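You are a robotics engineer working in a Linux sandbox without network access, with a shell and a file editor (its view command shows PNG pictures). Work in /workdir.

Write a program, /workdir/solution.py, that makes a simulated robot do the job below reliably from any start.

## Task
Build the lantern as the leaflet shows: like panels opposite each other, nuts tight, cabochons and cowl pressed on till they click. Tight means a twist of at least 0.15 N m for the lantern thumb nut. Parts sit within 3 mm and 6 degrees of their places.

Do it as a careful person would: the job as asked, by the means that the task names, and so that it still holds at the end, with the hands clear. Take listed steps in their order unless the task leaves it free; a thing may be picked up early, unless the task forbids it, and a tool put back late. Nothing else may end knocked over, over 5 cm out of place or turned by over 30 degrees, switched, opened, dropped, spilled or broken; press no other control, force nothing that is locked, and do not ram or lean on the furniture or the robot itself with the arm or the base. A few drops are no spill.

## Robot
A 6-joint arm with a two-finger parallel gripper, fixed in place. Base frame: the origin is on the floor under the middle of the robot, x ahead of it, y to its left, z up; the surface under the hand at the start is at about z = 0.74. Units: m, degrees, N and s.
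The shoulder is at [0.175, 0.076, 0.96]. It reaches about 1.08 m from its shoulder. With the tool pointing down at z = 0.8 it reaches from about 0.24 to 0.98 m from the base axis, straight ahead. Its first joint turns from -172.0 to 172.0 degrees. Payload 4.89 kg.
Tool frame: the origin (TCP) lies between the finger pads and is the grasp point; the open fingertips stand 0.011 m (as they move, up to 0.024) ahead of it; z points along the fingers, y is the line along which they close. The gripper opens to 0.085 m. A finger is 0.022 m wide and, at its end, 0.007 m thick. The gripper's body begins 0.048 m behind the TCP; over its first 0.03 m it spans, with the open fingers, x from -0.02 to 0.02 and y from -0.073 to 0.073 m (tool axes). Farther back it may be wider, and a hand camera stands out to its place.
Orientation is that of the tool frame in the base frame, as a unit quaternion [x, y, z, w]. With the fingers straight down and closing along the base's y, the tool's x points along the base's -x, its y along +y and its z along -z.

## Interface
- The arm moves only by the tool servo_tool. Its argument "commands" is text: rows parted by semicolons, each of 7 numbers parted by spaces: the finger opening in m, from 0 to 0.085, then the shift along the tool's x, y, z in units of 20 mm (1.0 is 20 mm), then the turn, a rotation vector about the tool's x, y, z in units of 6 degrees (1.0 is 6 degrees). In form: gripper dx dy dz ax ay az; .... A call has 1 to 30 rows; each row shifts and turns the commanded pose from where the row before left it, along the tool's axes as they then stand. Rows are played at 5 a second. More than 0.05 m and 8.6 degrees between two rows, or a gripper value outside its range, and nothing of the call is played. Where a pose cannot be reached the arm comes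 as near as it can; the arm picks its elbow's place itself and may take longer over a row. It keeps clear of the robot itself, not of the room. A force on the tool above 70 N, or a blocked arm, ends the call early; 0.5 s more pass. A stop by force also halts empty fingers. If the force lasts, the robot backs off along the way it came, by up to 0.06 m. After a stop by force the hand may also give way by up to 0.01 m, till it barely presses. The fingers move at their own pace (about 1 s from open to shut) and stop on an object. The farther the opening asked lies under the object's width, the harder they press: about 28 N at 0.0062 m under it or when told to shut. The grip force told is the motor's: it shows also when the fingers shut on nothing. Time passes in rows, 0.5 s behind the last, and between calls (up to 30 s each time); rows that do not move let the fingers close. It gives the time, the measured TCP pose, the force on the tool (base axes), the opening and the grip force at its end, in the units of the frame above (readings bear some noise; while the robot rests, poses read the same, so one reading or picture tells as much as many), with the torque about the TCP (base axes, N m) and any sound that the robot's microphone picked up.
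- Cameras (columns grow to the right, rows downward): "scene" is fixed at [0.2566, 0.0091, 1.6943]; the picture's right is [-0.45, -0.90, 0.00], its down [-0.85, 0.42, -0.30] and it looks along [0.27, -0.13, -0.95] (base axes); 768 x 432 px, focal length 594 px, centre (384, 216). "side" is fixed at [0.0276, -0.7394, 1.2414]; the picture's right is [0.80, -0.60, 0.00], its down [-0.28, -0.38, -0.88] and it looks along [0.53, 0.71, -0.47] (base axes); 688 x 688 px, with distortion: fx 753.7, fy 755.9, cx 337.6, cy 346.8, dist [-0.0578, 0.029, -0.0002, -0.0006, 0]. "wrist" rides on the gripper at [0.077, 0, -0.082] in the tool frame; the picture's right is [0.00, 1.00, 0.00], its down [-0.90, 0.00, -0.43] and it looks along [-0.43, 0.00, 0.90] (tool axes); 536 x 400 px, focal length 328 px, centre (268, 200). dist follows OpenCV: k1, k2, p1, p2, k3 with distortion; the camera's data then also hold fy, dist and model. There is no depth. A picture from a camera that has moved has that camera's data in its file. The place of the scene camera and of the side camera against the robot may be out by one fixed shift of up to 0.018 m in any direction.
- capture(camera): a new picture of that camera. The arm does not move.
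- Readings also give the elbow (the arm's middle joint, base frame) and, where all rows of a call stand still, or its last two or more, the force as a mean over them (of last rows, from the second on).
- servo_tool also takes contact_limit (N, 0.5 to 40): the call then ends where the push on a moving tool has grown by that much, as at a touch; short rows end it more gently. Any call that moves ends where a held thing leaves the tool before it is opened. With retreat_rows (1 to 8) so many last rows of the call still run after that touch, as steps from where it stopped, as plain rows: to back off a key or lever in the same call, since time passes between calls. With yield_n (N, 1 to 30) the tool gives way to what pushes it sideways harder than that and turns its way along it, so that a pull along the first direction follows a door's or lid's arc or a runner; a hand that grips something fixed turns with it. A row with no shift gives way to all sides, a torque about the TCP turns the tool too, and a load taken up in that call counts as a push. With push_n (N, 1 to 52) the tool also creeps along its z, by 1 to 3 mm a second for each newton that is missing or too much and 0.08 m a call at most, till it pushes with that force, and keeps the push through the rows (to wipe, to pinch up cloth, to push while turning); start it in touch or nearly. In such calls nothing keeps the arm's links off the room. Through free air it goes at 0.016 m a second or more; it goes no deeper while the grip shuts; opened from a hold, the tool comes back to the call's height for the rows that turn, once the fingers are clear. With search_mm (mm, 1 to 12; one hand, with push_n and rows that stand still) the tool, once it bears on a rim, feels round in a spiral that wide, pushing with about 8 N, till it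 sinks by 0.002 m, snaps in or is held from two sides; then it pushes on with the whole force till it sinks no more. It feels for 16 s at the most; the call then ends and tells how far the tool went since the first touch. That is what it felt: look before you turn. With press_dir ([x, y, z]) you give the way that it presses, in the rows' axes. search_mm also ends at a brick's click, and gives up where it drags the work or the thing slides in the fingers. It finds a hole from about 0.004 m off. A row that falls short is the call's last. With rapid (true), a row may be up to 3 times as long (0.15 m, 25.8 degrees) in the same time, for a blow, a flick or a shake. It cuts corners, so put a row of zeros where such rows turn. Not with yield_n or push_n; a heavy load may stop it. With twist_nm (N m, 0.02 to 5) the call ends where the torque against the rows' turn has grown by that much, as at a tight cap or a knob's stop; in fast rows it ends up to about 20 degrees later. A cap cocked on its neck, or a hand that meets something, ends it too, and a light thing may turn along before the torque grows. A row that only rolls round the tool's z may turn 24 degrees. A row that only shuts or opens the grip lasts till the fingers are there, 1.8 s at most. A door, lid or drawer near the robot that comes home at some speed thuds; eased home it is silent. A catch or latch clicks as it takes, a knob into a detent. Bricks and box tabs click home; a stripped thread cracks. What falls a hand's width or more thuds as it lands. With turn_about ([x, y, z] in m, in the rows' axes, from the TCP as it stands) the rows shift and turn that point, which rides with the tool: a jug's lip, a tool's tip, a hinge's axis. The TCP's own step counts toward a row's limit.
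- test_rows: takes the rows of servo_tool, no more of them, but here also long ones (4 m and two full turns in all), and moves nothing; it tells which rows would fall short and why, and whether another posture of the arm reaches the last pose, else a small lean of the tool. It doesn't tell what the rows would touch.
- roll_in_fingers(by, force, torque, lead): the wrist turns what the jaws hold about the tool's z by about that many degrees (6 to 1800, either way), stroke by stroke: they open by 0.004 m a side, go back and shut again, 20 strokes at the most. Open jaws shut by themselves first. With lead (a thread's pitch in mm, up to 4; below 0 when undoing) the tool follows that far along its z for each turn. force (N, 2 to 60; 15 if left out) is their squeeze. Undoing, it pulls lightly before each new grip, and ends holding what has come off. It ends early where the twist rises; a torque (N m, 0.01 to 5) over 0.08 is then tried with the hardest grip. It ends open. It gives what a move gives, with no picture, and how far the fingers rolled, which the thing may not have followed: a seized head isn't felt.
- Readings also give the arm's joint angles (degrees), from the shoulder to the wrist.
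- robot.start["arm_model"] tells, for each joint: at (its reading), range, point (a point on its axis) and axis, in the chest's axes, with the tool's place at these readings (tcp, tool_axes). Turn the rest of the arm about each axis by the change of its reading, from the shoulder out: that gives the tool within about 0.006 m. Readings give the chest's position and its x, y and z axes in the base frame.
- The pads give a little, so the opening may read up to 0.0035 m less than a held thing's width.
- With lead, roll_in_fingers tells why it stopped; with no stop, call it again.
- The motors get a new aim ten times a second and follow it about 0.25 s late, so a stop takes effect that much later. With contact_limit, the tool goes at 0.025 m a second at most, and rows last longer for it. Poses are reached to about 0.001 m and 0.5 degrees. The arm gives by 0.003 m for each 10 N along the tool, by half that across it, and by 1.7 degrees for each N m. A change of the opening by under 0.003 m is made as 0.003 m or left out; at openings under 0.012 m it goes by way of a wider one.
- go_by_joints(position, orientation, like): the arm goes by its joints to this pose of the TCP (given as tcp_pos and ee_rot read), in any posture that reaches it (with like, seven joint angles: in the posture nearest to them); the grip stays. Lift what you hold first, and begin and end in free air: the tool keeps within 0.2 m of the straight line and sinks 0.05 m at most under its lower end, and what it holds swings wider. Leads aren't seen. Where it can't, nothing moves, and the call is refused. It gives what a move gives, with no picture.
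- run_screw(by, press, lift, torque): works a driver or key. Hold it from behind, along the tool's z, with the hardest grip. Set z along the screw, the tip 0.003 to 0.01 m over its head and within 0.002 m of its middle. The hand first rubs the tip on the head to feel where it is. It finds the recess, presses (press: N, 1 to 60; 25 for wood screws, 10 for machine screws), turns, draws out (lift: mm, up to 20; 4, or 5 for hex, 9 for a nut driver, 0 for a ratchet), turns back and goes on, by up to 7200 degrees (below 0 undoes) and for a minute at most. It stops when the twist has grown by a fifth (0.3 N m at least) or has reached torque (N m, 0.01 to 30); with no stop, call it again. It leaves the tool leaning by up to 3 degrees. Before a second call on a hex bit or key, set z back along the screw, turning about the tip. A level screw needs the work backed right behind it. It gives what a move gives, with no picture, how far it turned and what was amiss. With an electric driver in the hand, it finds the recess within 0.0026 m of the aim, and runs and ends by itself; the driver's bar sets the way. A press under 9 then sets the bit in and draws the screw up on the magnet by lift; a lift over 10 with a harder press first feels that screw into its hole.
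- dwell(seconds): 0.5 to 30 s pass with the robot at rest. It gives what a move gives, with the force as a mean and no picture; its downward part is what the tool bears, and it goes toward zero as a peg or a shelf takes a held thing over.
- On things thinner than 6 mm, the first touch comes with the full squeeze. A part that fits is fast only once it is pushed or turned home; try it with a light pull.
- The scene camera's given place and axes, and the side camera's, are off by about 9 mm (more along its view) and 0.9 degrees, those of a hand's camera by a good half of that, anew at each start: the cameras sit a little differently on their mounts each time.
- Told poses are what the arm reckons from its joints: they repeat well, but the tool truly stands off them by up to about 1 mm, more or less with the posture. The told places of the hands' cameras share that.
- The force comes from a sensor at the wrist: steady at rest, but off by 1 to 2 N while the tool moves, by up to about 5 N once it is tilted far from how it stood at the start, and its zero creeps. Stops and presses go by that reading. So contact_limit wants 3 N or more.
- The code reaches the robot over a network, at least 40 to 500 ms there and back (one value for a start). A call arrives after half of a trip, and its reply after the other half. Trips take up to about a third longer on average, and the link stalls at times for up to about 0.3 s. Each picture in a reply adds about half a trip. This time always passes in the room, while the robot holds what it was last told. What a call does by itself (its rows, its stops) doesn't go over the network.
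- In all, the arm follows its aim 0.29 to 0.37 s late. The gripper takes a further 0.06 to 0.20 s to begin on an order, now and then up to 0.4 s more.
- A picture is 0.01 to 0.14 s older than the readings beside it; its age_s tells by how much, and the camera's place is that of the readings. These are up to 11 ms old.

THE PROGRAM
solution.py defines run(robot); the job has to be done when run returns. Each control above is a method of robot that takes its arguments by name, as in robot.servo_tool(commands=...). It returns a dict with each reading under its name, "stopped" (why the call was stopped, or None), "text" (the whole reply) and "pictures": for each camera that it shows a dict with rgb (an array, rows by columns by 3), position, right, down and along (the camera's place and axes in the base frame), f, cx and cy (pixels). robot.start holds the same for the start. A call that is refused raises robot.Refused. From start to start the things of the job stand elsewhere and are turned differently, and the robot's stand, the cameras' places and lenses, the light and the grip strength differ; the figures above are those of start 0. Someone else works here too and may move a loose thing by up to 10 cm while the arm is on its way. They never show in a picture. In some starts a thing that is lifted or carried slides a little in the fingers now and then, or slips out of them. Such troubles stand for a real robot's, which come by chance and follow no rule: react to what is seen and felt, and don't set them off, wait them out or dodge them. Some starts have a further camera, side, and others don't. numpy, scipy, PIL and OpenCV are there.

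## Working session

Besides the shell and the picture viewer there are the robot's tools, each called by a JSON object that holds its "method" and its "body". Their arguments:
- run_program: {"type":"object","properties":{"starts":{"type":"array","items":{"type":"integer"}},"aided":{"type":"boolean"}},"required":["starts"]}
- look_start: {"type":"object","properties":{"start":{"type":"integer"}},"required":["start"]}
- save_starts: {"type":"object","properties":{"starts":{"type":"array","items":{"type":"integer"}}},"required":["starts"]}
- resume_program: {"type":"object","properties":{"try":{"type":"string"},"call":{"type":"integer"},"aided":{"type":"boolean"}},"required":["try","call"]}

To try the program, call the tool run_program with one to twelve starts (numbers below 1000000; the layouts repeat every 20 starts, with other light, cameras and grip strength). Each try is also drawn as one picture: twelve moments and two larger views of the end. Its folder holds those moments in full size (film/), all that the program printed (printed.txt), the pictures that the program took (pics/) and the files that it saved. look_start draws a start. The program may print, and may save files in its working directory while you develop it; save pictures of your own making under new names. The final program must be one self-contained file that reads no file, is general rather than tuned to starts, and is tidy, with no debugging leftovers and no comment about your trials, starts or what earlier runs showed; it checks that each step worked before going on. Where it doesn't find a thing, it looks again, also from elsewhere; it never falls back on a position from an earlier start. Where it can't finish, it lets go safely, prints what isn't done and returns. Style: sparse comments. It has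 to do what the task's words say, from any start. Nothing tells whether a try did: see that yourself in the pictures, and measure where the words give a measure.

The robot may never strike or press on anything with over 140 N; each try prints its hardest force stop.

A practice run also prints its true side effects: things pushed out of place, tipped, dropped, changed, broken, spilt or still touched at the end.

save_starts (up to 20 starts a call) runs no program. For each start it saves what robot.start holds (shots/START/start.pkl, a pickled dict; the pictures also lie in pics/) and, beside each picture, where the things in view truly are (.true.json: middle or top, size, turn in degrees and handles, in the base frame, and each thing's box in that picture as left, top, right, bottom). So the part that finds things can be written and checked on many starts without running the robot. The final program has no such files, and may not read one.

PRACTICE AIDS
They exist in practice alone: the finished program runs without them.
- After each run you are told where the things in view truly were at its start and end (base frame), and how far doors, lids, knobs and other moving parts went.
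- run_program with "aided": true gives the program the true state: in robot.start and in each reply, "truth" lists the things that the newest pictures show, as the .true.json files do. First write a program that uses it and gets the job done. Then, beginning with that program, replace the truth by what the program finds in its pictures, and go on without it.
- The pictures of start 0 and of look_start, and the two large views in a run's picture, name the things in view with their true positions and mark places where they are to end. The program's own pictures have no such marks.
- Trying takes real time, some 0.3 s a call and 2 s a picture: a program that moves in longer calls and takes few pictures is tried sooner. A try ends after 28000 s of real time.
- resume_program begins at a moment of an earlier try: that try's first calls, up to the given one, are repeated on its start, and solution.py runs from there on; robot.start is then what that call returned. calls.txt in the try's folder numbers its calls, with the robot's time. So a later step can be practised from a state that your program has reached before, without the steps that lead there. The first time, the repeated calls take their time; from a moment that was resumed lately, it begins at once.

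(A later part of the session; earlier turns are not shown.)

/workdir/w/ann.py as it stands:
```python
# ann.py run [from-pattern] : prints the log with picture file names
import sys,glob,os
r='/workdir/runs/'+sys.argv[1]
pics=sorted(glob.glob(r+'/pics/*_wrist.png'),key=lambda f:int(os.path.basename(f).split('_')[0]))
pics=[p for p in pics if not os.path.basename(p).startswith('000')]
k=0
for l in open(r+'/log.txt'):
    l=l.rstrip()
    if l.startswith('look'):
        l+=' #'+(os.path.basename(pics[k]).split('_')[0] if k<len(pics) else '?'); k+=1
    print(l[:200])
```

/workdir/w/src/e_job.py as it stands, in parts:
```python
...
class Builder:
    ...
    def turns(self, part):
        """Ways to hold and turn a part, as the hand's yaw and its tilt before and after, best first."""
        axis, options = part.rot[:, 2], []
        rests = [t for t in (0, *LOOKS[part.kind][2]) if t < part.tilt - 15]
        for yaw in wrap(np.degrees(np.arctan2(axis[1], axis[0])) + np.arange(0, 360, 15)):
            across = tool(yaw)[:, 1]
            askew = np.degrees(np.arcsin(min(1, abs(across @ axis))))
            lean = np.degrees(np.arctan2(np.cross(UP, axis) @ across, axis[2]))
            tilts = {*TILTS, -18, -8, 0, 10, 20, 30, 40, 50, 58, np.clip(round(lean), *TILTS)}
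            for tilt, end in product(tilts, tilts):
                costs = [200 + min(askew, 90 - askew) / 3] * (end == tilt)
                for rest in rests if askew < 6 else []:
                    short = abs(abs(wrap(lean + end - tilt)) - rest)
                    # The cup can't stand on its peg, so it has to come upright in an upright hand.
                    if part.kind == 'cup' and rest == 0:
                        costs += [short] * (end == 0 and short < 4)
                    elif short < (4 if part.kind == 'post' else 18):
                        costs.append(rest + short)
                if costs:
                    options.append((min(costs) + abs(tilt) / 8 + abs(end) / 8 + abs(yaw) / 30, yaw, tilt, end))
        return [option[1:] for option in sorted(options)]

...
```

```bash
cd /workdir/w; cat src/c_find.py src/d_arm.py src/z_dev.py; cat build.sh t15.py
```

```text
# ---------------------------------------------------------------- finding things

CELL = 2.0
FIELD = np.stack(np.meshgrid(np.arange(160, 1000, CELL), np.arange(-860, 560, CELL), indexing='ij'), -1)

# Per kind: the height and the radius at which its colour shows best, and the tilts at which it can come to rest.
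LOOKS = {'base': (0, 55, ()), 'roof': (2, 50, ()), 'cowl': (15, 22, (125,)), 'cup': (10, 19, (30, 90, 180)),
         'light': (14, 16, (90,)), 'nut': (11, 10, (42, 90, 180)), 'cabochon': (11, 6, (90, 135, 180)),
         'post': (70, 8, (90,)), 'panel': (35, 24, ())}
SURE = 0.47


def coverage(views, colour, z, covered=()):
    """A map of the level z: the share of the views that show the colour at each cell."""
    points = np.dstack([FIELD, np.full(FIELD.shape[:2], z)])
    hits, seen = np.zeros((2, *FIELD.shape[:2]), np.float32)
    for view in views:
        free = np.ones(view.size[::-1], np.uint8)
        for thing in (view.hand, *covered):
            for solid in thing.shape.solids:
                uv = view.project(thing.world(solid.corners)).clip(-5000, 5000)
                cv2.fillConvexPoly(free, cv2.convexHull(uv.round().astype(np.int32)), 0)
        free, uv = cv2.erode(free, np.ones((5, 5), np.uint8)), view.project(points)
        hits += sample(view.colours[colour] * free, uv, cv2.INTER_NEAREST)
        seen += sample(free, uv, cv2.INTER_NEAREST)
    return hits / (seen + 0.2)


def disc(radius):
    a = np.arange(-int(radius / CELL), int(radius / CELL) + 1) * CELL
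    return (np.hypot(*np.meshgrid(a, a)) <= radius).astype(np.uint8)


def spots(cover, radius, most):
    """The places where the map holds a patch of about that radius, best first."""
    inner, outer = (cv2.filter2D(cover, -1, disc(r) / disc(r).sum()) for r in (radius, 1.6 * radius + 4))
    response = (inner - outer) * (norm(FIELD) < 900)
    places = []
    while len(places) < most and response.max() > 0.07:
        places.append(FIELD[np.unravel_index(response.argmax(), response.shape)])
        response[norm(FIELD - places[-1]) < 1.3 * radius + 3] = 0
    return places


def outlines(mask, opening):
    mask = cv2.morphologyEx(mask.astype(np.uint8), cv2.MORPH_OPEN, disc(opening))
    contours = cv2.findContours(mask, cv2.RETR_EXTERNAL, cv2.CHAIN_APPROX_SIMPLE)[0]
    return [FIELD[c[:, 0, 1], c[:, 0, 0]].astype(np.float32) for c in sorted(contours, key=cv2.contourArea, reverse=True)]


def slab(sides):
    return Shape('wood', [block((sides[0], -sides[2]), (sides[1], -sides[3]), (-TRAY, 0))])


def find_trays(views, table, covered):
    """The wooden trays: found by their colour, then each side is drawn in to its edge."""
    trays = []
    for outline in outlines(coverage(views, 'wood', table + TRAY, covered) > 0.55, 4):
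        middle, size, angle = cv2.minAreaRect(outline)
        if 150 < min(size) and max(size) < 340 and cv2.contourArea(outline) > 0.45 * size[0] * size[1]:
            sides = np.tile(size, 2) / 2
            tray = Thing('tray', [*middle, table + TRAY], turn('z', angle), slab(sides))
            for steps in (np.arange(-8, 4.1, 1), np.arange(-1.5, 1.6, 0.5)):
                for side in np.eye(4):
                    scores = [score(Thing('tray', tray.pos, tray.rot, slab(sides + s * side)), views, covered) for s in steps]
                    sides = sides + steps[np.argmax(scores)] * side
                tray.shape = slab(sides)
                tray = refine(tray, views, covered, [1, 1, 0, 0, 0, 1])
            trays.append(tray)
    return trays


def find_leaflet(views, table):
    """The leaflet, as a wedge that leans back from the near edge of its white."""
    for outline in outlines(coverage(views, 'white', table) > 0.5, 4)[:1]:
        hull = cv2.approxPolyDP(cv2.convexHull(outline), 4, True)[:, 0].astype(float)
        feet = [(a, b) for a, b in zip(hull, np.roll(hull, 1, 0)) if abs(b[1] - a[1]) > 200]
        if feet:
            a, b = sorted(min(feet, key=lambda f: f[0][0] + f[1][0]), key=lambda p: p[1])
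            half = max(215, norm(b - a) / 2)
            wedge = Solid([(x, y, z) for y in (-half, half) for x, z in ((0, 0), (190, 0), (148, 260))])
            yaw = np.degrees(np.arctan2(a[0] - b[0], b[1] - a[1]))
            return [Thing('leaflet', [*(a + b) / 2, table], turn('z', yaw), Shape('white', [wedge]))]
    return []


def resting(kind, xy, rot, level):
    thing = Thing(kind, [0, 0, 0], rot)
    return thing.at([*(xy - thing.middle[:2]), level - thing.bottom])


def metal_of(panel, views, others):
    counts = {'brass': 0, 'copper': 0}
    for view in views:
        inside = panel.world(panel.shape.inside)
        uv = view.project(inside[view.shows(inside, others)])
        for metal in counts:
            counts[metal] += int(sample(view.colours[metal], uv, cv2.INTER_NEAREST).sum())
    return max(counts, key=counts.get)


class Bench:
    """What is known of the table and of the things on it."""

    def __init__(self):
        self.table = 740.0
        self.base = None
        self.fitted = []
        self.loose = []
        self.trays = []
        self.scenery = []
        self.elbow_room = None

    def lantern(self):
        return [self.base] + [part.carried_by(self.base.pos, self.base.rot) for part in self.fitted] if self.base else []

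    def whole(self):
        """The lantern as it stands now, as one thing."""
        solids = [s.moved(part) for part in self.fitted for s in part.shape.solids]
        marks = [moved_edges(m, part) for part in self.fitted for m in part.shape.marks]
        return Thing('base', self.base.pos, self.base.rot,
                     Shape('brass', self.base.shape.solids + solids, self.base.shape.marks + marks))

    def others(self, than=None):
        return [t for t in self.lantern() + self.loose + self.trays if t is not than]

    def level(self, xy):
        """The height of what a thing at xy would stand on."""
        tops = [(t, t.pos[2] + 2 * (t.kind == 'roof')) for t in self.others()
                if t.kind in ('tray', 'base', 'roof') and t.tilt < 5]
        return max([z for t, z in tops if t.distance(np.array([[*xy, z - 1]]))[0] < 0] + [self.table])

    def guesses(self, kind, xy, tipped):
        """The poses in which a thing at xy may be: in its socket on a tray, standing, or tipped over."""
        level, poses = self.level(xy), []
        if kind in ('cup', 'post', 'panel') and self.trays:
            rack = min(self.trays, key=lambda t: norm(t.pos[:2] - xy))
            poses += [resting(kind, xy, turn('z', a) @ rack.rot, rack.pos[2] - SOCKET) for a in (0, 90)]
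        if kind not in ('cup', 'panel'):
            yaws = {'roof': range(0, 90, 4), 'post': range(0, 90, 10)}.get(kind, [0])
            poses += [resting(kind, xy, turn('z', a), level) for a in yaws]
        leans = range(0, 180, 6) if kind == 'post' else range(0, 360, 30)
        return poses + [resting(kind, xy, turn('z', a) @ turn('y', tilt), level)
                        for tilt in LOOKS[kind][2] * tipped for a in ([0] if tilt == 180 else leans)]

    def settle(self, thing, views, others, reaches=(2.5, 1.5, 1.2)):
        """Refines a pose in the ways in which such a thing is free to lie."""
        slack = np.array([2, 2, 0.5, 0, 0, 3.0 * (thing.kind in ('base', 'roof', 'post', 'panel'))])
        if thing.kind == 'panel':
            slack[3:5] = 0.2 + 3 * abs(thing.rot[:2, 0])
        elif 8 < thing.tilt < 172:
            slack[2:] = 2, 6, 6, 10
        return refine(thing, views, others, slack, reaches)

    def way_up(self, thing, views, others):
        """A nut's boss shows only faintly, so a nut that fits nearly as well upside down is so."""
        if thing.kind != 'nut' or 8 < thing.tilt < 172:
            return thing
        poses = [resting('nut', thing.middle[:2], turn('y', tilt), thing.bottom) for tilt in (0, 180)]
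        upright, flipped = (self.settle(best_of([p], views, others, grid(3, 0.6))[0], views, others) for p in poses)
        log('  way up', round(score(upright, views, others) - score(flipped, views, others), 2))
        return upright if score(upright, views, others) - score(flipped, views, others) > 0.12 else flipped

    def identify(self, kind, xy, views, others, reach, tipped=True):
        """The pose of a thing of that kind near xy that best explains the views, and its score."""
        views = [v for v in views if v.shows(np.array([[*xy, self.table + 20]]))[0]]
        guesses = self.guesses(kind, xy, tipped)
        if not views or not guesses:
            return None, 0
        rough = best_of(guesses, views, others, grid(reach, max(1, reach / 7)), 4)
        fine = [self.settle(t, views, others, (4, 2.5, 1.5, 1.2)) for t in rough]
        scores = [score(t, views, others) + 0.03 * (t.tilt < 5) for t in fine]
        return self.way_up(fine[np.argmax(scores)], views, others), max(scores)

    def find_base(self, views):
        best, best_score = None, 0.25
        for xy in spots(coverage(views, 'brass', self.table + PLATE), LOOKS['base'][1], 3):
            guesses = [Thing('base', [*xy, self.table + PLATE], turn('z', a)) for a in range(0, 90, 4)]
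            guess = best_of(guesses, views, [], grid(12, 2))[0]
            base = refine(guess, views, [], [4, 4, 8, 0, 0, 3], (6, 4, 2.5, 1.5))
            if score(base, views, []) > best_score:
                best, best_score = base, score(base, views, [])
        return best

    def slots(self, views, most):
        """Where panels seem to stand on the trays. They are too thin to be found by their colour."""
        places, merits = [], []
        steps = np.stack(np.meshgrid(np.arange(-108, 109, 4), np.arange(-130, 131, 1.5), [0]), -1).reshape(-1, 3)
        for tray in self.trays:
            for guess in self.guesses('panel', tray.pos[:2], False):
                shifts = steps @ guess.rot.T
                merits.extend(merit(*scan(guess, views, [tray], shifts)[:2]))
                places.extend(guess.pos[:2] + shifts[:, :2])
        places, merits, best = np.array(places), np.array(merits), []
        while len(best) < most and merits.any():
            best.append(places[merits.argmax()])
            merits[norm(places - best[-1]) < 35] = 0
        return best

    def patches(self, kind, views, height, radius, most):
        """Where the kind's colour shows on the table, the trays or the roof, apart from the things that are known."""
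        colour = SHAPES[kind].colour
        covered = [t for t in self.others() + self.scenery
                   if t.kind not in ('tray', 'base', 'roof') or t.shape.colour == colour]
        cover = [coverage(views, colour, self.table + z + height, covered) for z in (0, TRAY)]
        places = spots(np.maximum(*cover), radius, most)
        for roof in (t for t in self.lantern() if t.kind == 'roof'):
            on_top = [t for t in self.lantern() if t.top > roof.pos[2] + 8 and t.kind not in ('base', 'roof')]
            cover = coverage(views, colour, roof.pos[2] + height, on_top) * (norm(FIELD - roof.pos[:2]) < 75)
            places += spots(cover, radius, 3)
        return places

    def sightings(self, kind, views, wanted):
        """Rounds of poses and scores; a lying post looks so unlike a standing one that it has its own round."""
        height, radius, _ = LOOKS[kind]
        most = 2 * wanted + 3
        places = self.slots(views, most) if kind == 'panel' else self.patches(kind, views, height, radius, most)
        yield [self.identify(kind, xy, views, self.others(), max(7, radius / 4), kind != 'post') for xy in places]
        if kind == 'post':
            yield [self.identify(kind, xy, views, self.others(), 24) for xy in self.patches(kind, views, 12, 24, 4)]

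    def take_stock(self, kind, views, wanted):
        """Adds up to wanted things of that kind to the loose ones."""
        for found in self.sightings(kind, views, wanted) if wanted > 0 else []:
            for thing, good in sorted(found, key=lambda f: -f[1]):
                gaps = [norm(thing.middle - t.middle) for t in self.others() if t.kind == kind and good > SURE]
                log('  found', kind, thing.pos, round(thing.tilt), round(good, 2), round(min(gaps, default=99))) if good > 0.3 else 0
                if good > SURE and min(gaps, default=99) > max(12, LOOKS[kind][1]):
                    thing.metal = metal_of(thing, views, self.others()) if kind == 'panel' else None
                    self.loose.append(thing)
                    wanted -= 1
                    if not wanted:
                        return

    def map_table(self, views):
        trays = find_trays(views, self.table, self.lantern() + self.scenery)
        if len(trays) >= len(self.trays):
            self.trays = trays
        bare = (coverage(views, 'green', self.table) > 0.45).astype(np.uint8)
        self.elbow_room = CELL * cv2.distanceTransform(np.pad(bare, 1), cv2.DIST_L2, 5)[1:-1, 1:-1]


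# ---------------------------------------------------------------- the arm

GIVE = 0.4  # mm per N along the tool


class Setback(Exception):
    """A step did not work; it can be tried again."""


class Arm:
    """Moves the tool in the base frame, keeping track of the pose that it was last told."""

    def __init__(self, robot):
        self.robot = robot
        self.reading = robot.start
        self.mount = np.zeros(6)
        self.opening = min(85, self.width)
        self.heard = ''
        self.aim, self.aim_rot = self.pos, self.rot

    @property
    def pos(self):
        return 1000 * np.array(self.reading['tcp_pos'])

    @property
    def rot(self):
        return Rotation.from_quat(self.reading['ee_rot']).as_matrix()

    @property
    def width(self):
        return 1000 * self.reading['width']

    @property
    def force(self):
        return np.array(self.reading['ft_force'])

    def call(self, control, **arguments):
        try:
            return getattr(self.robot, control)(**arguments)
        except self.robot.Refused as refusal:
            raise Setback(f'the robot refused: {refusal}') from refusal

    def play(self, rows, **options):
        """Plays rows of a shift and a turn, in the tool's axes. Returns why they were stopped, if they were."""
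        for first in range(0, len(rows), 30):
            text = ';'.join(' '.join(f'{x:.5f}' for x in (self.opening / 1000, *row[:3] / 20, *row[3:] / 6))
                            for row in rows[first:first + 30])
            self.reading = self.call('servo_tool', commands=text, **options)
            self.heard += str(self.reading.get('heard') or '')
            if self.reading['stopped']:
                return self.reading['stopped']
        return None

    def follow(self, legs, rot=None, still=1, **options):
        """Goes through legs of a place and a row length; the turn to rot is spread over the longest leg."""
        starts = [self.aim] + [np.asarray(pos, float) for pos, _ in legs]
        longest = np.argmax(norm(np.diff(starts, axis=0)))
        rows, now = [], self.aim_rot
        for i, (pos, step) in enumerate(legs):
            shift, spin = pos - starts[i], np.zeros(3)
            if i == longest and rot is not None:
                spin = Rotation.from_matrix(now.T @ rot).as_rotvec(degrees=True)
            n = int(np.ceil(max(norm(shift) / step, norm(spin) / 8.4, 1) - 1e-6))
            for _ in range(n):
                rows.append(np.r_[shift @ now, spin] / n)
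                now = now @ twist(spin / n)
        stopped = self.play(rows + [np.zeros(6)] * still, **options)
        if stopped and 'contact_limit' in options and rot is None:
            way = (starts[-1] - starts[0]) / (norm(starts[-1] - starts[0]) + 1e-9)
            self.aim = starts[0] + way * (way @ (self.pos - starts[0]))
            if norm(self.aim - self.pos) > 3:
                self.take_up()
        elif stopped:
            self.take_up()
        else:
            self.aim, self.aim_rot = starts[-1], now
        return stopped

    def take_up(self):
        self.aim, self.aim_rot = self.pos, self.rot

    def move(self, pos, rot=None, step=45, **options):
        """A move through free air. Its last row is short, which makes it end true."""
        pos = np.asarray(pos, float)
        for _ in range(2):
            way = pos - self.aim
            legs = [(pos - 2 * way / norm(way), step), (pos, step)] if norm(way) > 10 else [(pos, step)]
            stopped = self.follow(legs, rot, **options)
            if stopped:
                raise Setback(stopped)
            if norm(self.pos - pos) < 2.5:
                self.aim = (self.aim + self.pos) / 2
                lag = Rotation.from_matrix(self.aim_rot.T @ self.rot).as_rotvec(degrees=True)
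                self.aim_rot = self.aim_rot @ twist(lag / 2)
                return
            log('  MISSED', self.pos - pos, self.force)
            self.take_up()
            if norm(self.force) > 12:
                break
        raise Setback('the arm did not get there')

    def creep(self, pos, rot=None):
        """A move near things, which ends at a touch."""
        self.move(pos, rot, step=12, contact_limit=8)

    def push(self, force, **options):
        """Pushes along the fingers, then takes the load off the arm."""
        stopped = self.play([np.zeros(6)] * 8, push_n=force, **options)
        log('  pushed', force, options, self.pos - self.aim, self.force, self.heard, (stopped or '')[:60])
        for _ in range(3):
            if self.force[2] > 4:
                self.play([np.r_[0, 0, -GIVE * (self.force[2] - 2), 0, 0, 0], np.zeros(6), np.zeros(6)])
        self.take_up()

    def swing(self, pos, rot):
        """Like move, but wide turns are made upright and never through the end of the last joint's range."""
        (yaw, tilt), (new_yaw, new_tilt) = tool_angles(self.aim_rot), tool_angles(rot)
        if abs(new_yaw - yaw) > 20 and abs(tilt) > 25:
            self.move(self.aim, tool(yaw))
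        if abs(new_yaw - yaw) > 170:
            self.move((self.aim + pos) / 2, tool((yaw + new_yaw) / 2))
        if abs(new_yaw - yaw) > 20 and abs(new_tilt) > 25:
            self.move(pos, tool(new_yaw))
        self.move(pos, rot)

    def set_opening(self, opening):
        self.opening = float(np.clip(opening, 0, 85))
        self.play([np.zeros(6)] * 2)

    def screw(self, torque):
        """Turns a nut down for a while. Returns whether the twist rose to the torque."""
        self.reading = self.call('roll_in_fingers', by=1440, force=15, torque=torque, lead=1.0)
        self.take_up()
        self.opening = min(85, self.width)
        log('  rolled', self.reading.get('fingers rolled'), self.reading['stopped'], self.pos, tool_angles(self.rot), self.reading['t'])
        return 'twist' in (self.reading['stopped'] or '')

    def look(self):
        picture = self.call('capture', camera='wrist')['pictures']['wrist']
        log('look', round(self.width, 1))
        return View(picture, self.mount, Thing('hand', self.pos, self.rot, fingers(round(self.width))))


def tool_angles(rot):
    return np.degrees([np.arctan2(-rot[0, 1], rot[1, 1]), np.arctan2(rot[2, 0], -rot[2, 2])])


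def wrist_fits(pos, rot, things):
    """Whether the arm reaches a tool pose with its wrist's links clear of the things."""
    centre = pos - 242 * rot[:, 2]
    out = centre[:2] - [60, 0]
    bearing = np.arctan2(out[1], out[0]) - np.arcsin(134 / max(140, norm(out)))
    side = np.array([-np.sin(bearing), np.cos(bearing), 0])
    back = np.cross(side, rot[:, 2])
    if norm(back) < 0.35:
        return False
    back /= norm(back)
    links = centre + np.array([(0, 0), (100, 0), (100, -65), (100, -130)]) @ [back, side]
    roll = np.degrees(np.arctan2(back @ rot[:, 1], back @ rot[:, 0]))
    return (abs(roll) < 160 and abs(tool_angles(rot)[0] + np.degrees(-bearing)) < 180
            and 200 < norm(links[-1] - [60, 0, 960]) < 790 and all(t.distance(links).min() > 62 for t in things))




def log(*a):
    np.set_printoptions(suppress=True, linewidth=200)
    with open('log.txt', 'a') as f:
        print(*[np.round(x, 2) if isinstance(x, (np.ndarray, np.floating, float)) else x for x in a], file=f)
#!/bin/bash
cd /workdir/w; cat src/*.py $1 > ../solution.py; cd ..; python -c "import solution" && wc -l solution.py; rm -rf __pycache__
exec(open('/workdir/w/dev2.py').read())
run='011_start15'
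mount,base=runmount(run)
B=Builder.__new__(Builder); B.bench=b=Bench(); B.steps=leaflet_steps(); B.held=None; B.setbacks=0
vs=[pview(run,n,mount,w) for n,w in looks(run)[:12]]
b.base=base; b.table=base.pos[2]-14; b.scenery=find_leaflet(vs,b.table); b.map_table(vs)
b.fitted=B.steps[:14]
B.arm=type('A',(),dict(aim=np.array([420,-150,900.])))
for kind in ('nut','cabochon','light','cup','cowl','post'):
  for tilt in LOOKS[kind][2]:
    for a in (0,100,200):
        p=resting(kind,np.array([400,-170.]),turn('z',a)@turn('y',tilt),b.table)
        t=time.time(); print(kind,tilt,a,end=' '); g=next(B.turning_grasps(p),None)
        if g is None: print('NONE'); continue
        B.held=p.seen_from(g[0],g[1])
        try: pos,rot=B.free_spot(g[3]); print('      ->',round(B.held.carried_by(pos,rot).tilt),pos.round(),tool_angles(rot).round(),round(time.time()-t,1))
        except Setback as e: print(e)
```

```bash
cd /workdir/w; export OMP_NUM_THREADS=1 OPENBLAS_NUM_THREADS=1
python - <<'E'
s=open('src/e_job.py').read()
s=s.replace("""                costs = [200 + min(askew, 90 - askew) / 3] * (end == tilt)
""","""                costs = [200 + min(askew, 90 - askew) / 3] if end == tilt else []
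""")
s=s.replace("""                    if part.kind == 'cup' and rest == 0:
                        costs += [short] * (end == 0 and short < 4)
                    elif short < (4 if part.kind == 'post' else 18):
                        costs.append(rest + short)
""","""                    if part.kind == 'cup' and rest == 0 and (end or short > 4):
                        continue
                    if short < (4 if part.kind == 'post' else 18):
                        costs.append(rest + short)
""")
open('src/e_job.py','w').write(s)
E
./build.sh; cat dev2.py; time python t15.py | paste - -
```

```text
1454 solution.py
import json,os,re,subprocess
exec(open('/workdir/w/dev.py').read())
for f in sorted(glob.glob('/workdir/w/src/[d-e]_*.py')): exec(compile(open(f).read(),f,'exec'))
def log(*a): print(*[np.round(x, 2) if isinstance(x, (np.ndarray, np.floating, float)) else x for x in a])
def runlog(run): return subprocess.run(['python','/workdir/w/ann.py',run],capture_output=True,text=True).stdout.splitlines()
def nums(s): return np.array([float(x) for x in re.findall(r'-?\d+\.?\d*(?:e-?\d+)?',s)])
def runmount(run):
    for l in runlog(run):
        if l.startswith('mount'): n=nums(l); return n[:6],Thing('base',n[6:9],turn('z',n[9]))
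def pview(run,num,mount,width):
    f=f'/workdir/runs/{run}/pics/{num}_wrist'
    p=json.load(open(f+'.json')); p['rgb']=cv2.imread(f+'.png')[:,:,::-1].copy()
    A=np.array([p[k] for k in ('right','down','along')]).T
    T=np.array([[0,1,0],[-0.903,0,-0.43],[-0.43,0,0.903]]).T
    rot=Rotation.from_matrix(A@np.linalg.inv(T)).as_matrix()
    hand=Thing('hand',1000*np.array(p['position'])-rot@CAMERA_AT,rot,fingers(round(width)))
    v=View(p,mount,hand); v.rgb=p['rgb']; v.tag=str(num); return v
def looks(run):
    return [(l.split('#')[1],float(l.split()[1])) for l in runlog(run) if l.startswith('look')]
nut 42 0   turning 42 0.0 20 -18 [0. 0. 5.] 24	      -> 4 [ 411. -159.  768.] [ 30. -18.] 0.1
nut 42 100   turning 42 100.0 42 0 [3.5 0.  7. ] 24	      -> 0 [ 413. -158.  767.] [30.  0.] 0.0
nut 42 200   turning 42 20.0 0 40 [6.5 0.  5. ] 24	      -> 2 [ 416. -163.  768.] [-90.  40.] 0.0
nut 90 0   turning 90 0.0 20 -27 [0. 0. 5.] 24	      -> 43 [ 410. -160.  769.] [ 30. -27.] 0.1
nut 90 100   turning 90 -80.0 -27 66 [3.5 0.  3.5] 24	      -> 3 [ 368. -170.  761.] [90. 66.] 0.1
nut 90 200   turning 90 20.0 -18 66 [6.5 0.  5. ] 24	      -> 6 [ 368. -173.  764.] [90. 66.] 0.1
nut 180 0   turning 180 30.0 -18 66 [0.  0.  0.5] 24	      -> 96 [ 368. -168.  762.] [90. 66.] 0.1
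nut 180 100   turning 180 25.0 -18 66 [0.  0.  0.5] 24	      -> 96 [ 368. -168.  762.] [90. 66.] 0.1
nut 180 200   turning 180 20.0 -18 66 [0.  0.  0.5] 24	      -> 96 [ 368. -168.  762.] [90. 66.] 0.1
cabochon 90 0   turning 90 0.0 0 0 [0. 0. 5.] 16	      -> 90 [ 415. -157.  768.] [30.  0.] 0.1
cabochon 90 100   turning 90 -80.0 -18 66 [6.5 0.  0.5] 16	      -> 6 [ 368. -169.  763.] [90. 66.] 0.1
cabochon 90 200   turning 90 20.0 -18 66 [6.5 0.  0.5] 16	      -> 6 [ 368. -169.  763.] [90. 66.] 0.1
cabochon 135 0   turning 135 0.0 20 -27 [-3.5  0.   3.5] 16	      -> 88 [ 409. -160.  769.] [ 30. -27.] 0.0
cabochon 135 100   turning 135 -80.0 -27 20 [0.  0.  3.5] 16	      -> 88 [ 416. -165.  768.] [-90.  20.] 0.0
cabochon 135 200   turning 135 20.0 -18 30 [3.5 0.  3.5] 16	      -> 87 [ 416. -165.  768.] [-90.  30.] 0.0
cabochon 180 0   turning 180 30.0 -27 66 [3.5 0.  0.5] 16	      -> 87 [ 368. -166.  762.] [90. 66.] 0.1
cabochon 180 100   turning 180 40.0 -27 66 [3.5 0.  0.5] 16	      -> 87 [ 368. -166.  762.] [90. 66.] 0.1
cabochon 180 200   turning 180 35.0 -27 66 [3.5 0.  0.5] 16	      -> 87 [ 368. -166.  762.] [90. 66.] 0.1
light 90 0   turning 90 0.0 0 0 [ 0.  0. 10.] 37	      -> 90 [ 416. -172.  772.] [-0.  0.] 0.3
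light 90 100   turning 90 -80.0 -27 66 [6.5 0.  7. ] 37	      -> 3 [ 368. -176.  762.] [90. 66.] 0.0
light 90 200   turning 90 20.0 -18 66 [ 6.5  0.  10. ] 37	      -> 6 [ 368. -163.  762.] [90. 66.] 0.0
cup 30 0   turning 30 0.0 0 0 [ 0.  0. 10.] 44	      -> 30 [ 419. -172.  768.] [-0.  0.] 0.1
cup 30 100   turning 30 100.0 30 0 [ 0.  0. 10.] 44	      -> 0 [ 416. -172.  767.] [-0.  0.] 0.0
cup 30 200   turning 30 20.0 0 0 [ 0.  0. 10.] 44	      -> 30 [ 413. -172.  768.] [-0.  0.] 0.0
cup 90 0   turning 90 -180.0 0 58 [ 0.  0. 10.] 44	      -> 32 [ 384. -165.  763.] [90. 58.] 0.1
cup 90 100   turning 90 -80.0 -18 40 [ 0.  0. 10.] 44	      -> 32 [ 384. -167.  765.] [90. 40.] 0.0
cup 90 200   turning 90 20.0 -18 40 [ 0.  0. 10.] 44	      -> 32 [ 384. -167.  765.] [90. 40.] 0.1
cup 180 0   turning 180 30.0 -27 66 [-6.5  0.   0.5] 44	      -> 87 [ 384. -155.  765.] [90. 66.] 0.0
cup 180 100   turning 180 40.0 -27 66 [-6.5  0.   0.5] 44	      -> 87 [ 384. -155.  765.] [90. 66.] 0.0
cup 180 200   turning 180 35.0 -27 66 [-6.5  0.   0.5] 44	      -> 87 [ 384. -155.  765.] [90. 66.] 0.0
cowl 125 0   turning 125 0.0 0 0 [ 0.  0. 10.] 47	      -> 125 [ 408. -172.  774.] [-0.  0.] 0.0
cowl 125 100   turning 125 -80.0 0 0 [ 0.  0. 10.] 47	      -> 125 [ 424. -172.  774.] [-0.  0.] 0.0
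cowl 125 200   turning 125 20.0 0 0 [ 0.  0. 10.] 47	      -> 125 [ 424. -172.  774.] [-0.  0.] 0.0
post 90 0   turning 90 0.0 0 0 [0. 0. 5.] 16	      -> 90 [ 438. -188.  768.] [-0.  0.] 0.0
post 90 100   turning 90 -80.0 0 0 [0. 0. 5.] 16	      -> 90 [ 394. -188.  768.] [-0.  0.] 0.0
post 90 200   turning 90 20.0 0 0 [0. 0. 5.] 16	      -> 90 [ 394. -188.  768.] [-0.  0.] 0.0
real	0m8.059s
user	0m7.858s
sys	0m0.183s
```

View /workdir/start0/pics/000_side.png

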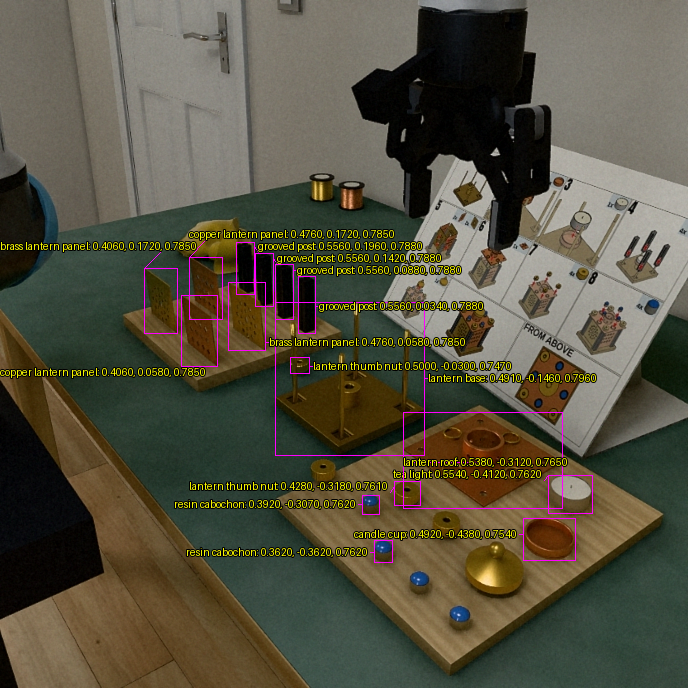

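{"method": "run_program", "body": {"starts": [0,2,15]}}

```text
start 0: the program ran to its end; ended at 1551 s after 427 calls; force stops 0; side effects: none; picture: runs/014_start0/film.png
truly, at the start (base frame, m): lantern base middle [0.491, -0.146, 0.796], turned -90.0 degrees; grooved post middle [0.556, 0.196, 0.788], turned -90.0 degrees; grooved post middle [0.556, 0.142, 0.788], turned -90.0 degrees; grooved post middle [0.556, 0.088, 0.788], turned -90.0 degrees; grooved post middle [0.556, 0.034, 0.788], turned -90.0 degrees; brass lantern panel middle [0.406, 0.172, 0.785], turned -90.0 degrees; brass lantern panel middle [0.476, 0.058, 0.785], turned -90.0 degrees; copper lantern panel middle [0.406, 0.058, 0.785], turned -90.0 degrees; copper lantern panel middle [0.476, 0.172, 0.785], turned -90.0 degrees; candle cup middle [0.492, -0.438, 0.754], turned -90.0 degrees; tea light middle [0.554, -0.412, 0.762], turned 173.0 degrees; lantern roof middle [0.538, -0.312, 0.765], turned -90.0 degrees; lantern thumb nut middle [0.5, -0.03, 0.747], turned 95.0 degrees; resin cabochon middle [0.392, -0.307, 0.762], turned 124.0 degrees; lantern thumb nut middle [0.428, -0.318, 0.761], turned -90.0 degrees; resin cabochon middle [0.362, -0.362, 0.762], turned -90.0 degrees
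truly, at the end (base frame, m): lantern base middle [0.491, -0.145, 0.796], turned -90.0 degrees; grooved post middle [0.536, -0.19, 0.794], turned -90.0 degrees; grooved post middle [0.446, -0.19, 0.794], turned -89.0 degrees; grooved post middle [0.445, -0.1, 0.794], turned -91.0 degrees; grooved post middle [0.535, -0.1, 0.794], turned -90.0 degrees; brass lantern panel middle [0.445, -0.146, 0.795], turned -90.0 degrees; brass lantern panel middle [0.536, -0.145, 0.795], turned -90.0 degrees; copper lantern panel middle [0.49, -0.1, 0.795], turned 0.0 degrees; copper lantern panel middle [0.492, -0.19, 0.795], turned 0.0 degrees; candle cup middle [0.491, -0.145, 0.776], turned -90.0 degrees; tea light middle [0.491, -0.145, 0.786], turned 172.0 degrees; lantern roof middle [0.491, -0.145, 0.849], turned -90.0 degrees; lantern thumb nut middle [0.536, -0.1, 0.847], turned 93.0 degrees; resin cabochon middle [0.535, -0.145, 0.848], turned 124.0 degrees; lantern thumb nut middle [0.446, -0.1, 0.847], turned 47.0 degrees; resin cabochon middle [0.491, -0.101, 0.848], turned -89.0 degrees
The lantern is built.

start 2: the program ran to its end; ended at 1663 s after 478 calls; force stops 0; side effects: none; picture: runs/014_start2/film.png
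truly, at the start (base frame, m): lantern base middle [0.548, -0.101, 0.796], turned 177.0 degrees; grooved post middle [0.606, 0.196, 0.788], turned -90.0 degrees; grooved post middle [0.606, 0.142, 0.788], turned -90.0 degrees; grooved post middle [0.606, 0.088, 0.788], turned -90.0 degrees; grooved post middle [0.606, 0.034, 0.788], turned -90.0 degrees; brass lantern panel middle [0.456, 0.172, 0.785], turned -90.0 degrees; brass lantern panel middle [0.526, 0.058, 0.785], turned -90.0 degrees; copper lantern panel middle [0.456, 0.058, 0.785], turned -90.0 degrees; copper lantern panel middle [0.526, 0.172, 0.785], turned -90.0 degrees; candle cup middle [0.542, -0.438, 0.754], turned -90.0 degrees; tea light middle [0.612, -0.464, 0.762], turned -25.0 degrees; lantern roof middle [0.588, -0.312, 0.765], turned -90.0 degrees; lantern thumb nut middle [0.473, -0.206, 0.747], turned 40.0 degrees; resin cabochon middle [0.412, -0.315, 0.762], turned -90.0 degrees; lantern thumb nut middle [0.478, -0.318, 0.761], turned -90.0 degrees; resin cabochon middle [0.412, -0.362, 0.762], turned -90.0 degrees
truly, at the end (base frame, m): lantern base middle [0.548, -0.101, 0.796], turned 177.0 degrees; grooved post middle [0.595, -0.059, 0.794], turned -93.0 degrees; grooved post middle [0.59, -0.149, 0.794], turned -93.0 degrees; grooved post middle [0.501, -0.143, 0.794], turned -93.0 degrees; grooved post middle [0.505, -0.054, 0.794], turned -92.0 degrees; brass lantern panel middle [0.546, -0.146, 0.795], turned -3.0 degrees; brass lantern panel middle [0.551, -0.057, 0.795], turned -3.0 degrees; copper lantern panel middle [0.504, -0.099, 0.795], turned -93.0 degrees; copper lantern panel middle [0.593, -0.104, 0.795], turned -93.0 degrees; candle cup middle [0.548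, -0.101, 0.776], turned -93.0 degrees; tea light middle [0.548, -0.101, 0.786], turned -28.0 degrees; lantern roof middle [0.548, -0.101, 0.849], turned -93.0 degrees; lantern thumb nut middle [0.595, -0.059, 0.847], turned -136.0 degrees; resin cabochon middle [0.551, -0.057, 0.848], turned -3.0 degrees; lantern thumb nut middle [0.59, -0.148, 0.847], turned -105.0 degrees; resin cabochon middle [0.505, -0.099, 0.848], turned -93.0 degrees
The lantern is built.

start 15: the program ran to its end; ended at 1472 s after 455 calls; force stops 0; side effects: none; picture: runs/014_start15/film.png
truly, at the start (base frame, m): lantern base middle [0.567, -0.223, 0.796], turned 1.0 degrees; grooved post middle [0.606, 0.096, 0.788], turned -90.0 degrees; grooved post middle [0.606, 0.042, 0.788], turned -90.0 degrees; grooved post middle [0.606, -0.012, 0.788], turned -90.0 degrees; grooved post middle [0.606, -0.066, 0.788], turned -90.0 degrees; brass lantern panel middle [0.456, 0.072, 0.785], turned -90.0 degrees; brass lantern panel middle [0.526, -0.042, 0.785], turned -90.0 degrees; copper lantern panel middle [0.456, -0.042, 0.785], turned -90.0 degrees; copper lantern panel middle [0.526, 0.072, 0.785], turned -90.0 degrees; candle cup middle [0.543, -0.525, 0.754], turned -87.0 degrees; tea light middle [0.624, -0.494, 0.762], turned 145.0 degrees; lantern roof middle [0.583, -0.397, 0.765], turned -87.0 degrees; lantern thumb nut middle [0.486, -0.111, 0.75], turned 74.0 degrees; resin cabochon middle [0.407, -0.409, 0.762], turned -87.0 degrees; lantern thumb nut middle [0.473, -0.408, 0.761], turned -87.0 degrees; resin cabochon middle [0.433, -0.455, 0.762], turned 168.0 degrees
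truly, at the end (base frame, m): lantern base middle [0.567, -0.223, 0.796], turned 1.0 degrees; grooved post middle [0.613, -0.267, 0.794], turned -90.0 degrees; grooved post middle [0.523, -0.269, 0.794], turned -88.0 degrees; grooved post middle [0.521, -0.179, 0.794], turned -89.0 degrees; grooved post middle [0.611, -0.178, 0.794], turned -89.0 degrees; brass lantern panel middle [0.522, -0.223, 0.795], turned -89.0 degrees; brass lantern panel middle [0.613, -0.223, 0.795], turned -89.0 degrees; copper lantern panel middle [0.567, -0.178, 0.795], turned -179.0 degrees; copper lantern panel middle [0.568, -0.268, 0.795], turned -179.0 degrees; candle cup middle [0.567, -0.223, 0.776], turned -86.0 degrees; tea light middle [0.566, -0.223, 0.786], turned 146.0 degrees; lantern roof middle [0.567, -0.223, 0.849], turned -89.0 degrees; lantern thumb nut middle [0.613, -0.267, 0.847], turned 36.0 degrees; resin cabochon middle [0.611, -0.222, 0.848], turned -90.0 degrees; lantern thumb nut middle [0.611, -0.177, 0.847], turned -117.0 degrees; resin cabochon middle [0.567, -0.179, 0.848], turned 169.0 degrees
Setback: the cabochon is not where it was
The lantern is built.
```

```bash
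cd /workdir/w; python ann.py 014_start2 | grep -v "^look" | awk '/== nut/,0' | cut -c1-170 | head -150
```

```text
== nut 525.5
  confirm nut [ 412.68 -263.84  754.57] [0.04 0.3  0.02] 0.0 0.0 0.6
  way up 0.19
  confirm nut [ 412.63 -263.97  754.59] [-0.07 -0.11  0.01] 0.0 0.0 0.53
  way up 0.28
  at grasp [-0.09 -0.62  0.05] [-0.11  0.11] 36
  held [ 0.01  0.   26.28] 24.1 23.4
  hold 0.33 0.5 0.34
  lantern [ 549.07 -101.51  754.64] 87.06 [ 0.22 -0.25] -0.25 0.74
  over [-1.15  0.27 19.08] [-2.94  0.  ]
  lowered 6.5 [-0.47  0.43] [ 0.6 -0.3 -0.6] stopped in row 12: the force on the tool changed b
  rolled 1070.0 None [504.8 -53.8 871.5] [-172.55   -0.24] 620.6
  rolled 900.0 None [505.6 -53.8 869.3] [-171.97    0.5 ] 684.8
  rolled 200.0 the twist at the wrist rose to the torque asked for [504.7 -53.8 869.5] [-43.54   0.36] 720.7
  lantern [ 548.89 -101.72  754.64] 87.24 [-0.18 -0.21] 0.18 0.69
  in place -1.0 0.49 0.45
== nut 726.0
  confirm nut [ 478.74 -318.08  754.32] [-0.02  0.15  0.02] 0.0 0.0 0.63
  way up 0.26
  confirm nut [ 478.67 -318.18  754.34] [-0.   -0.15 -0.02] 0.0 0.0 0.53
  way up 0.27
  at grasp [ 0.04  0.21 -0.15] [ 0.11 -0.11] 36
  held [ 0.11  0.   26.08] 24.1 23.8
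  hold 0.45 0.5 0.46
  lantern [ 549.13 -101.21  754.64] 87.32 [0.24 0.51] 0.08 0.7
  over [ 0.62 -0.23 18.48] [-2.68  0.  ]
  lowered 12.7 [ 0.11 -0.31] [ 0.8 -0.3  0.4] stopped in row 7: the force on the tool changed by
  hold 0.48 0.0 0.48
  pushed 8 {'search_mm': 3} [-1.59  0.09 -6.7 ] [ 0.8 -0.3  0.4]  stopped in row 8: it sank and bears again, or is held from t
  lowered 6.0 [0. 0.] [ 1.  -0.3 -0.4] stopped in row 3: the force on the tool changed by
  rolled 1080.0 None [ 589.9 -148.5  870.2] [177.71   0.34] 828.3
  rolled 900.0 None [ 589.6 -148.1  868. ] [178.39   0.7 ] 892.4
  rolled 181.0 the twist at the wrist rose to the torque asked for [ 589.7 -148.3  867.8] [-37.09  -0.8 ] 927.9
  lantern [ 548.62 -101.41  754.64] 87.19 [-0.51 -0.2 ] -0.13 0.74
  in place -1.0 0.51 0.49
== nut 934.8
  confirm nut [ 454.38 -366.19  754.49] [-0.32  0.04  0.03] 0.0 0.0 0.61
  way up 0.21
  confirm nut [ 454.39 -366.17  754.59] [-0.03 -0.04  0.08] 0.0 0.0 0.56
  way up 0.28
  at grasp [-0.18  0.49 -0.09] [-0.11  0.23] 36
  held [-0.25  0.   26.14] 23.5 23.3
  hold 0.38 0.0 0.38
  lantern [ 548.78 -101.22  754.64] 86.87 [0.16 0.19] -0.32 0.69
  over [-0.74 -0.51 19.62] [-3.13  0.  ]
  lowered 6.9 [-0.57  0.34] [ 1.4 -1.1  0.1] stopped in row 13: the force on the tool changed b
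  rolled 1080.0 None [ 500.  -143.5  870.8] [177.37  -0.44] 1028.0
  rolled 900.0 None [ 499.9 -143.6  868.5] [177.94  -0.46] 1090.1
  rolled 181.0 the twist at the wrist rose to the torque asked for [ 500.3 -143.6  868.4] [-9.98  0.7 ] 1124.5
  lantern [ 549.06 -101.48  754.64] 86.98 [ 0.28 -0.26] 0.1 0.68
  in place -1.0 0.55 0.49
== nut 1131.4
  way up 0.08
  close look [ 473.09 -206.49  754.28] 180.0 0.78
  turning 180 0.0 -8 66 [0. 0. 2.] 24
  at grasp [0.39 0.09 0.2 ] [-0.   -8.02] 32
  set down [ 383.94 -189.3   753.17] [90. 66.] [-0.01 -1.3  -0.87] 24.1
  found nut [ 380.9  -179.14  751.52] 90 0.55 160
  close look [ 380.76 -178.91  751.79] 90.22 0.58
  turning 90 89.95 -27 66 [3.5 0.  3.5] 24
  at grasp [ 0.36  0.5  -0.05] [ 90.   -27.33] 32
  set down [ 384.26 -188.63  747.32] [90. 66.] [ 0.25 -0.62 -0.69] 22.0
  way up 0.24
  way up 0.02
  found nut [ 385.28 -189.76  740.22] 0 0.82 160
  confirm nut [ 385.25 -189.79  740.2 ] [-0.03 -0.03 -0.02] 0.0 0.0 0.71
  way up 0.22
  confirm nut [ 385.26 -189.65  740.26] [0.02 0.13 0.07] 0.0 0.0 0.65
  way up 0.28
  at grasp [-0.13 -0.06  0.04] [-0.11 -0.11] 36
  held [-0.1   0.   26.17] 22.0 23.7
  hold 0.32 0.5 0.32
  lantern [ 548.87 -101.78  754.64] 86.98 [-0.19 -0.29] 0.01 0.7
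  over [-0.08 -0.2  18.89] [-3.02  0.  ]
  lowered 6.3 [-0.24  0.4 ] [ 1.1 -0.2  0.2] stopped in row 11: the force on the tool changed b
  rolled 1070.0 None [594.6 -58.5 871. ] [-172.66   -0.37] 1359.9
  rolled 900.0 None [595.  -58.7 869.7] [-172.66   -0.54] 1422.0
  rolled 200.0 the twist at the wrist rose to the torque asked for [595.3 -58.7 869.5] [-23.32   0.94] 1456.2
  lantern [ 548.91 -101.91  754.64] 87.13 [ 0.04 -0.13] 0.14 0.69
  in place -1.0 0.5 0.47
== cabochon 1461.6
  confirm cabochon [ 412.91 -314.81  754.37] [0.18 0.39 0.01] 0.0 0.0 0.7
  confirm cabochon [ 412.65 -315.19  754.34] [-0.26 -0.38 -0.02] 0.0 0.0 0.69
  at grasp [ 0.15 -0.71  0.11] [ 0.11 -0.34] 28
  held [ 0.28  0.   28.56] 15.9 23.5
  hold 0.47 0.5 0.5
  lantern [ 549.08 -101.38  754.64] 87.18 [0.17 0.53] 0.05 0.64
  over [ 0.54 -0.15  9.4 ] [87.18  0.  ]
  lowered 2.7 [-0.43  0.03] [-0.4  1.8  0.1] stopped in row 7: the force on the tool changed by
  pushed 17 {} [-0.43  0.53 -3.3 ] [-7.   2.8 16.9] snap
  height -0.6 [-3.7  1.4  2.6]
  lantern [ 549.05 -101.19  754.64] 87.09 [-0.03  0.18] -0.09 0.71
  in place -0.5 0.71 0.71
== cabochon 1500.9
  confirm cabochon [ 412.59 -362.59  754.34] [-0.12 -0.34 -0.  ] 0.0 0.0 0.7
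  confirm cabochon [ 412.39 -362.12  754.31] [-0.2   0.47 -0.03] 0.0 0.0 0.68
  at grasp [-0.39 -0.48 -0.45] [-0.  0.] 28
  held [-0.39  0.   27.99] 15.9 24.0
  hold 0.48 0.5 0.48
  lantern [ 548.91 -101.26  754.64] 86.76 [-0.14 -0.07] -0.34 0.67
  over [-0.2   0.15  9.67] [-3.24  0.  ]
  lowered 0.9 [ 0.1  -0.12] [ 0.2 -0.2  5.8]
  pushed 17 {} [ 0.1  -0.12  1.47] [-2.8  1.5 16.7] snap
  height -0.33 [ 0.8 -0.4  0.6]
  lantern [ 548.81 -101.36  754.64] 86.86 [-0.1 -0.1] 0.11 0.71
  in place 0.5 0.71 0.71
== cabochon 1540.8
  confirm cabochon [ 412.66 -408.56  754.54] [0.15 0.66 0.01] 0.0 0.0 0.7
  confirm cabochon [ 412.73 -408.56  754.54] [ 0.07 -0.   -0.  ] 0.0 0.0 0.69
  at grasp [ 0.67 -0.04  0.11] [0.11 0.11] 28
  held [ 0.62  0.   28.66] 15.9 24.2
  hold 0.32 1.5 0.46
  lantern [ 548.78 -101.04  754.64] 86.82 [-0.03  0.32] -0.04 0.68
  over [ 0.13 -0.24 10.7 ] [86.82  0.  ]
  lowered 1.3 [-0.04  0.18] [ 0.4 -0.1  1.4] stopped in row 10: the force on the tool changed b
  pushed 17 {} [-0.44  0.58 -1.4 ] [-3.2  2.1 15.8] snap
  height -0.1 [-0.4  0.3  3.7]
  lantern [ 548.82 -100.69  754.64] 86.81 [0.04 0.35] -0.01 0.7
  in place -0.5 0.71 0.7
== cabochon 1580.1
  confirm cabochon [ 412.26 -455.96  754.6 ] [-0.29  0.23  0.01] 0.0 0.0 0.7
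  confirm cabochon [ 412.78 -456.13  754.64] [ 0.52 -0.16  0.05] 0.0 0.0 0.66
  at grasp [ 0.02 -0.27  0.01] [-0.   -0.34] 28
  held [ 0.16  0.   28.46] 15.9 23.4
  hold 0.52 0.0 0.52
  lantern [ 548.88 -101.52  754.64] 86.98 [ 0.06 -0.83] 0.17 0.72
  over [ 0.33 -0.36 10.  ] [-3.02  0.  ]
  lowered 1.4 [-0.14  0.22] [ 1.1 -0.5  1.3] stopped in row 10: the force on the tool changed b
  pushed 17 {} [-0.14  0.12 -1.3 ] [-2.5  1.4 17.5] snap
  height 0.1 [ 1.3 -0.4  0.5]
  lantern [ 548.77 -101.49  754.64] 86.99 [-0.11  0.02] 0.02 0.73
  in place -0.5 0.67 0.67
== cowl 1619.4
  confirm cowl [ 470.93 -437.89  754.96] [0.25 0.41 0.14] 0.0 0.0 0.62
  confirm cowl [ 470.57 -437.65  755.34] [-0.36  0.23  0.38] 0.0 0.0 0.58
  at grasp [-0.17  0.45 -0.59] [-0.  0.] 60
  held [-0.17  0.   24.06] 48.1 23.9
  hold 0.62 0.5 0.63
  lantern [ 548.98 -101.22  754.64] 86.92 [0.22 0.27] -0.07 0.75
  over [ 0.19  0.52 12.51] [-3.08  0.  ]
  lowered 1.7 [ 0.29 -0.24] [ 0.8 -0.6  1.4] stopped in row 12: the force on the tool changed b
  pushed 17 {} [ 0.19 -0.34 -1.2 ] [-2.3  0.9 15.7] snap
  height 0.51 [ 0.2 -0.2  3.9]
  lantern [ 549.06 -101.32  754.64] 87.0 [ 0.08 -0.1 ] 0.07 0.74
  in place 1.0 0.61 0.58
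```

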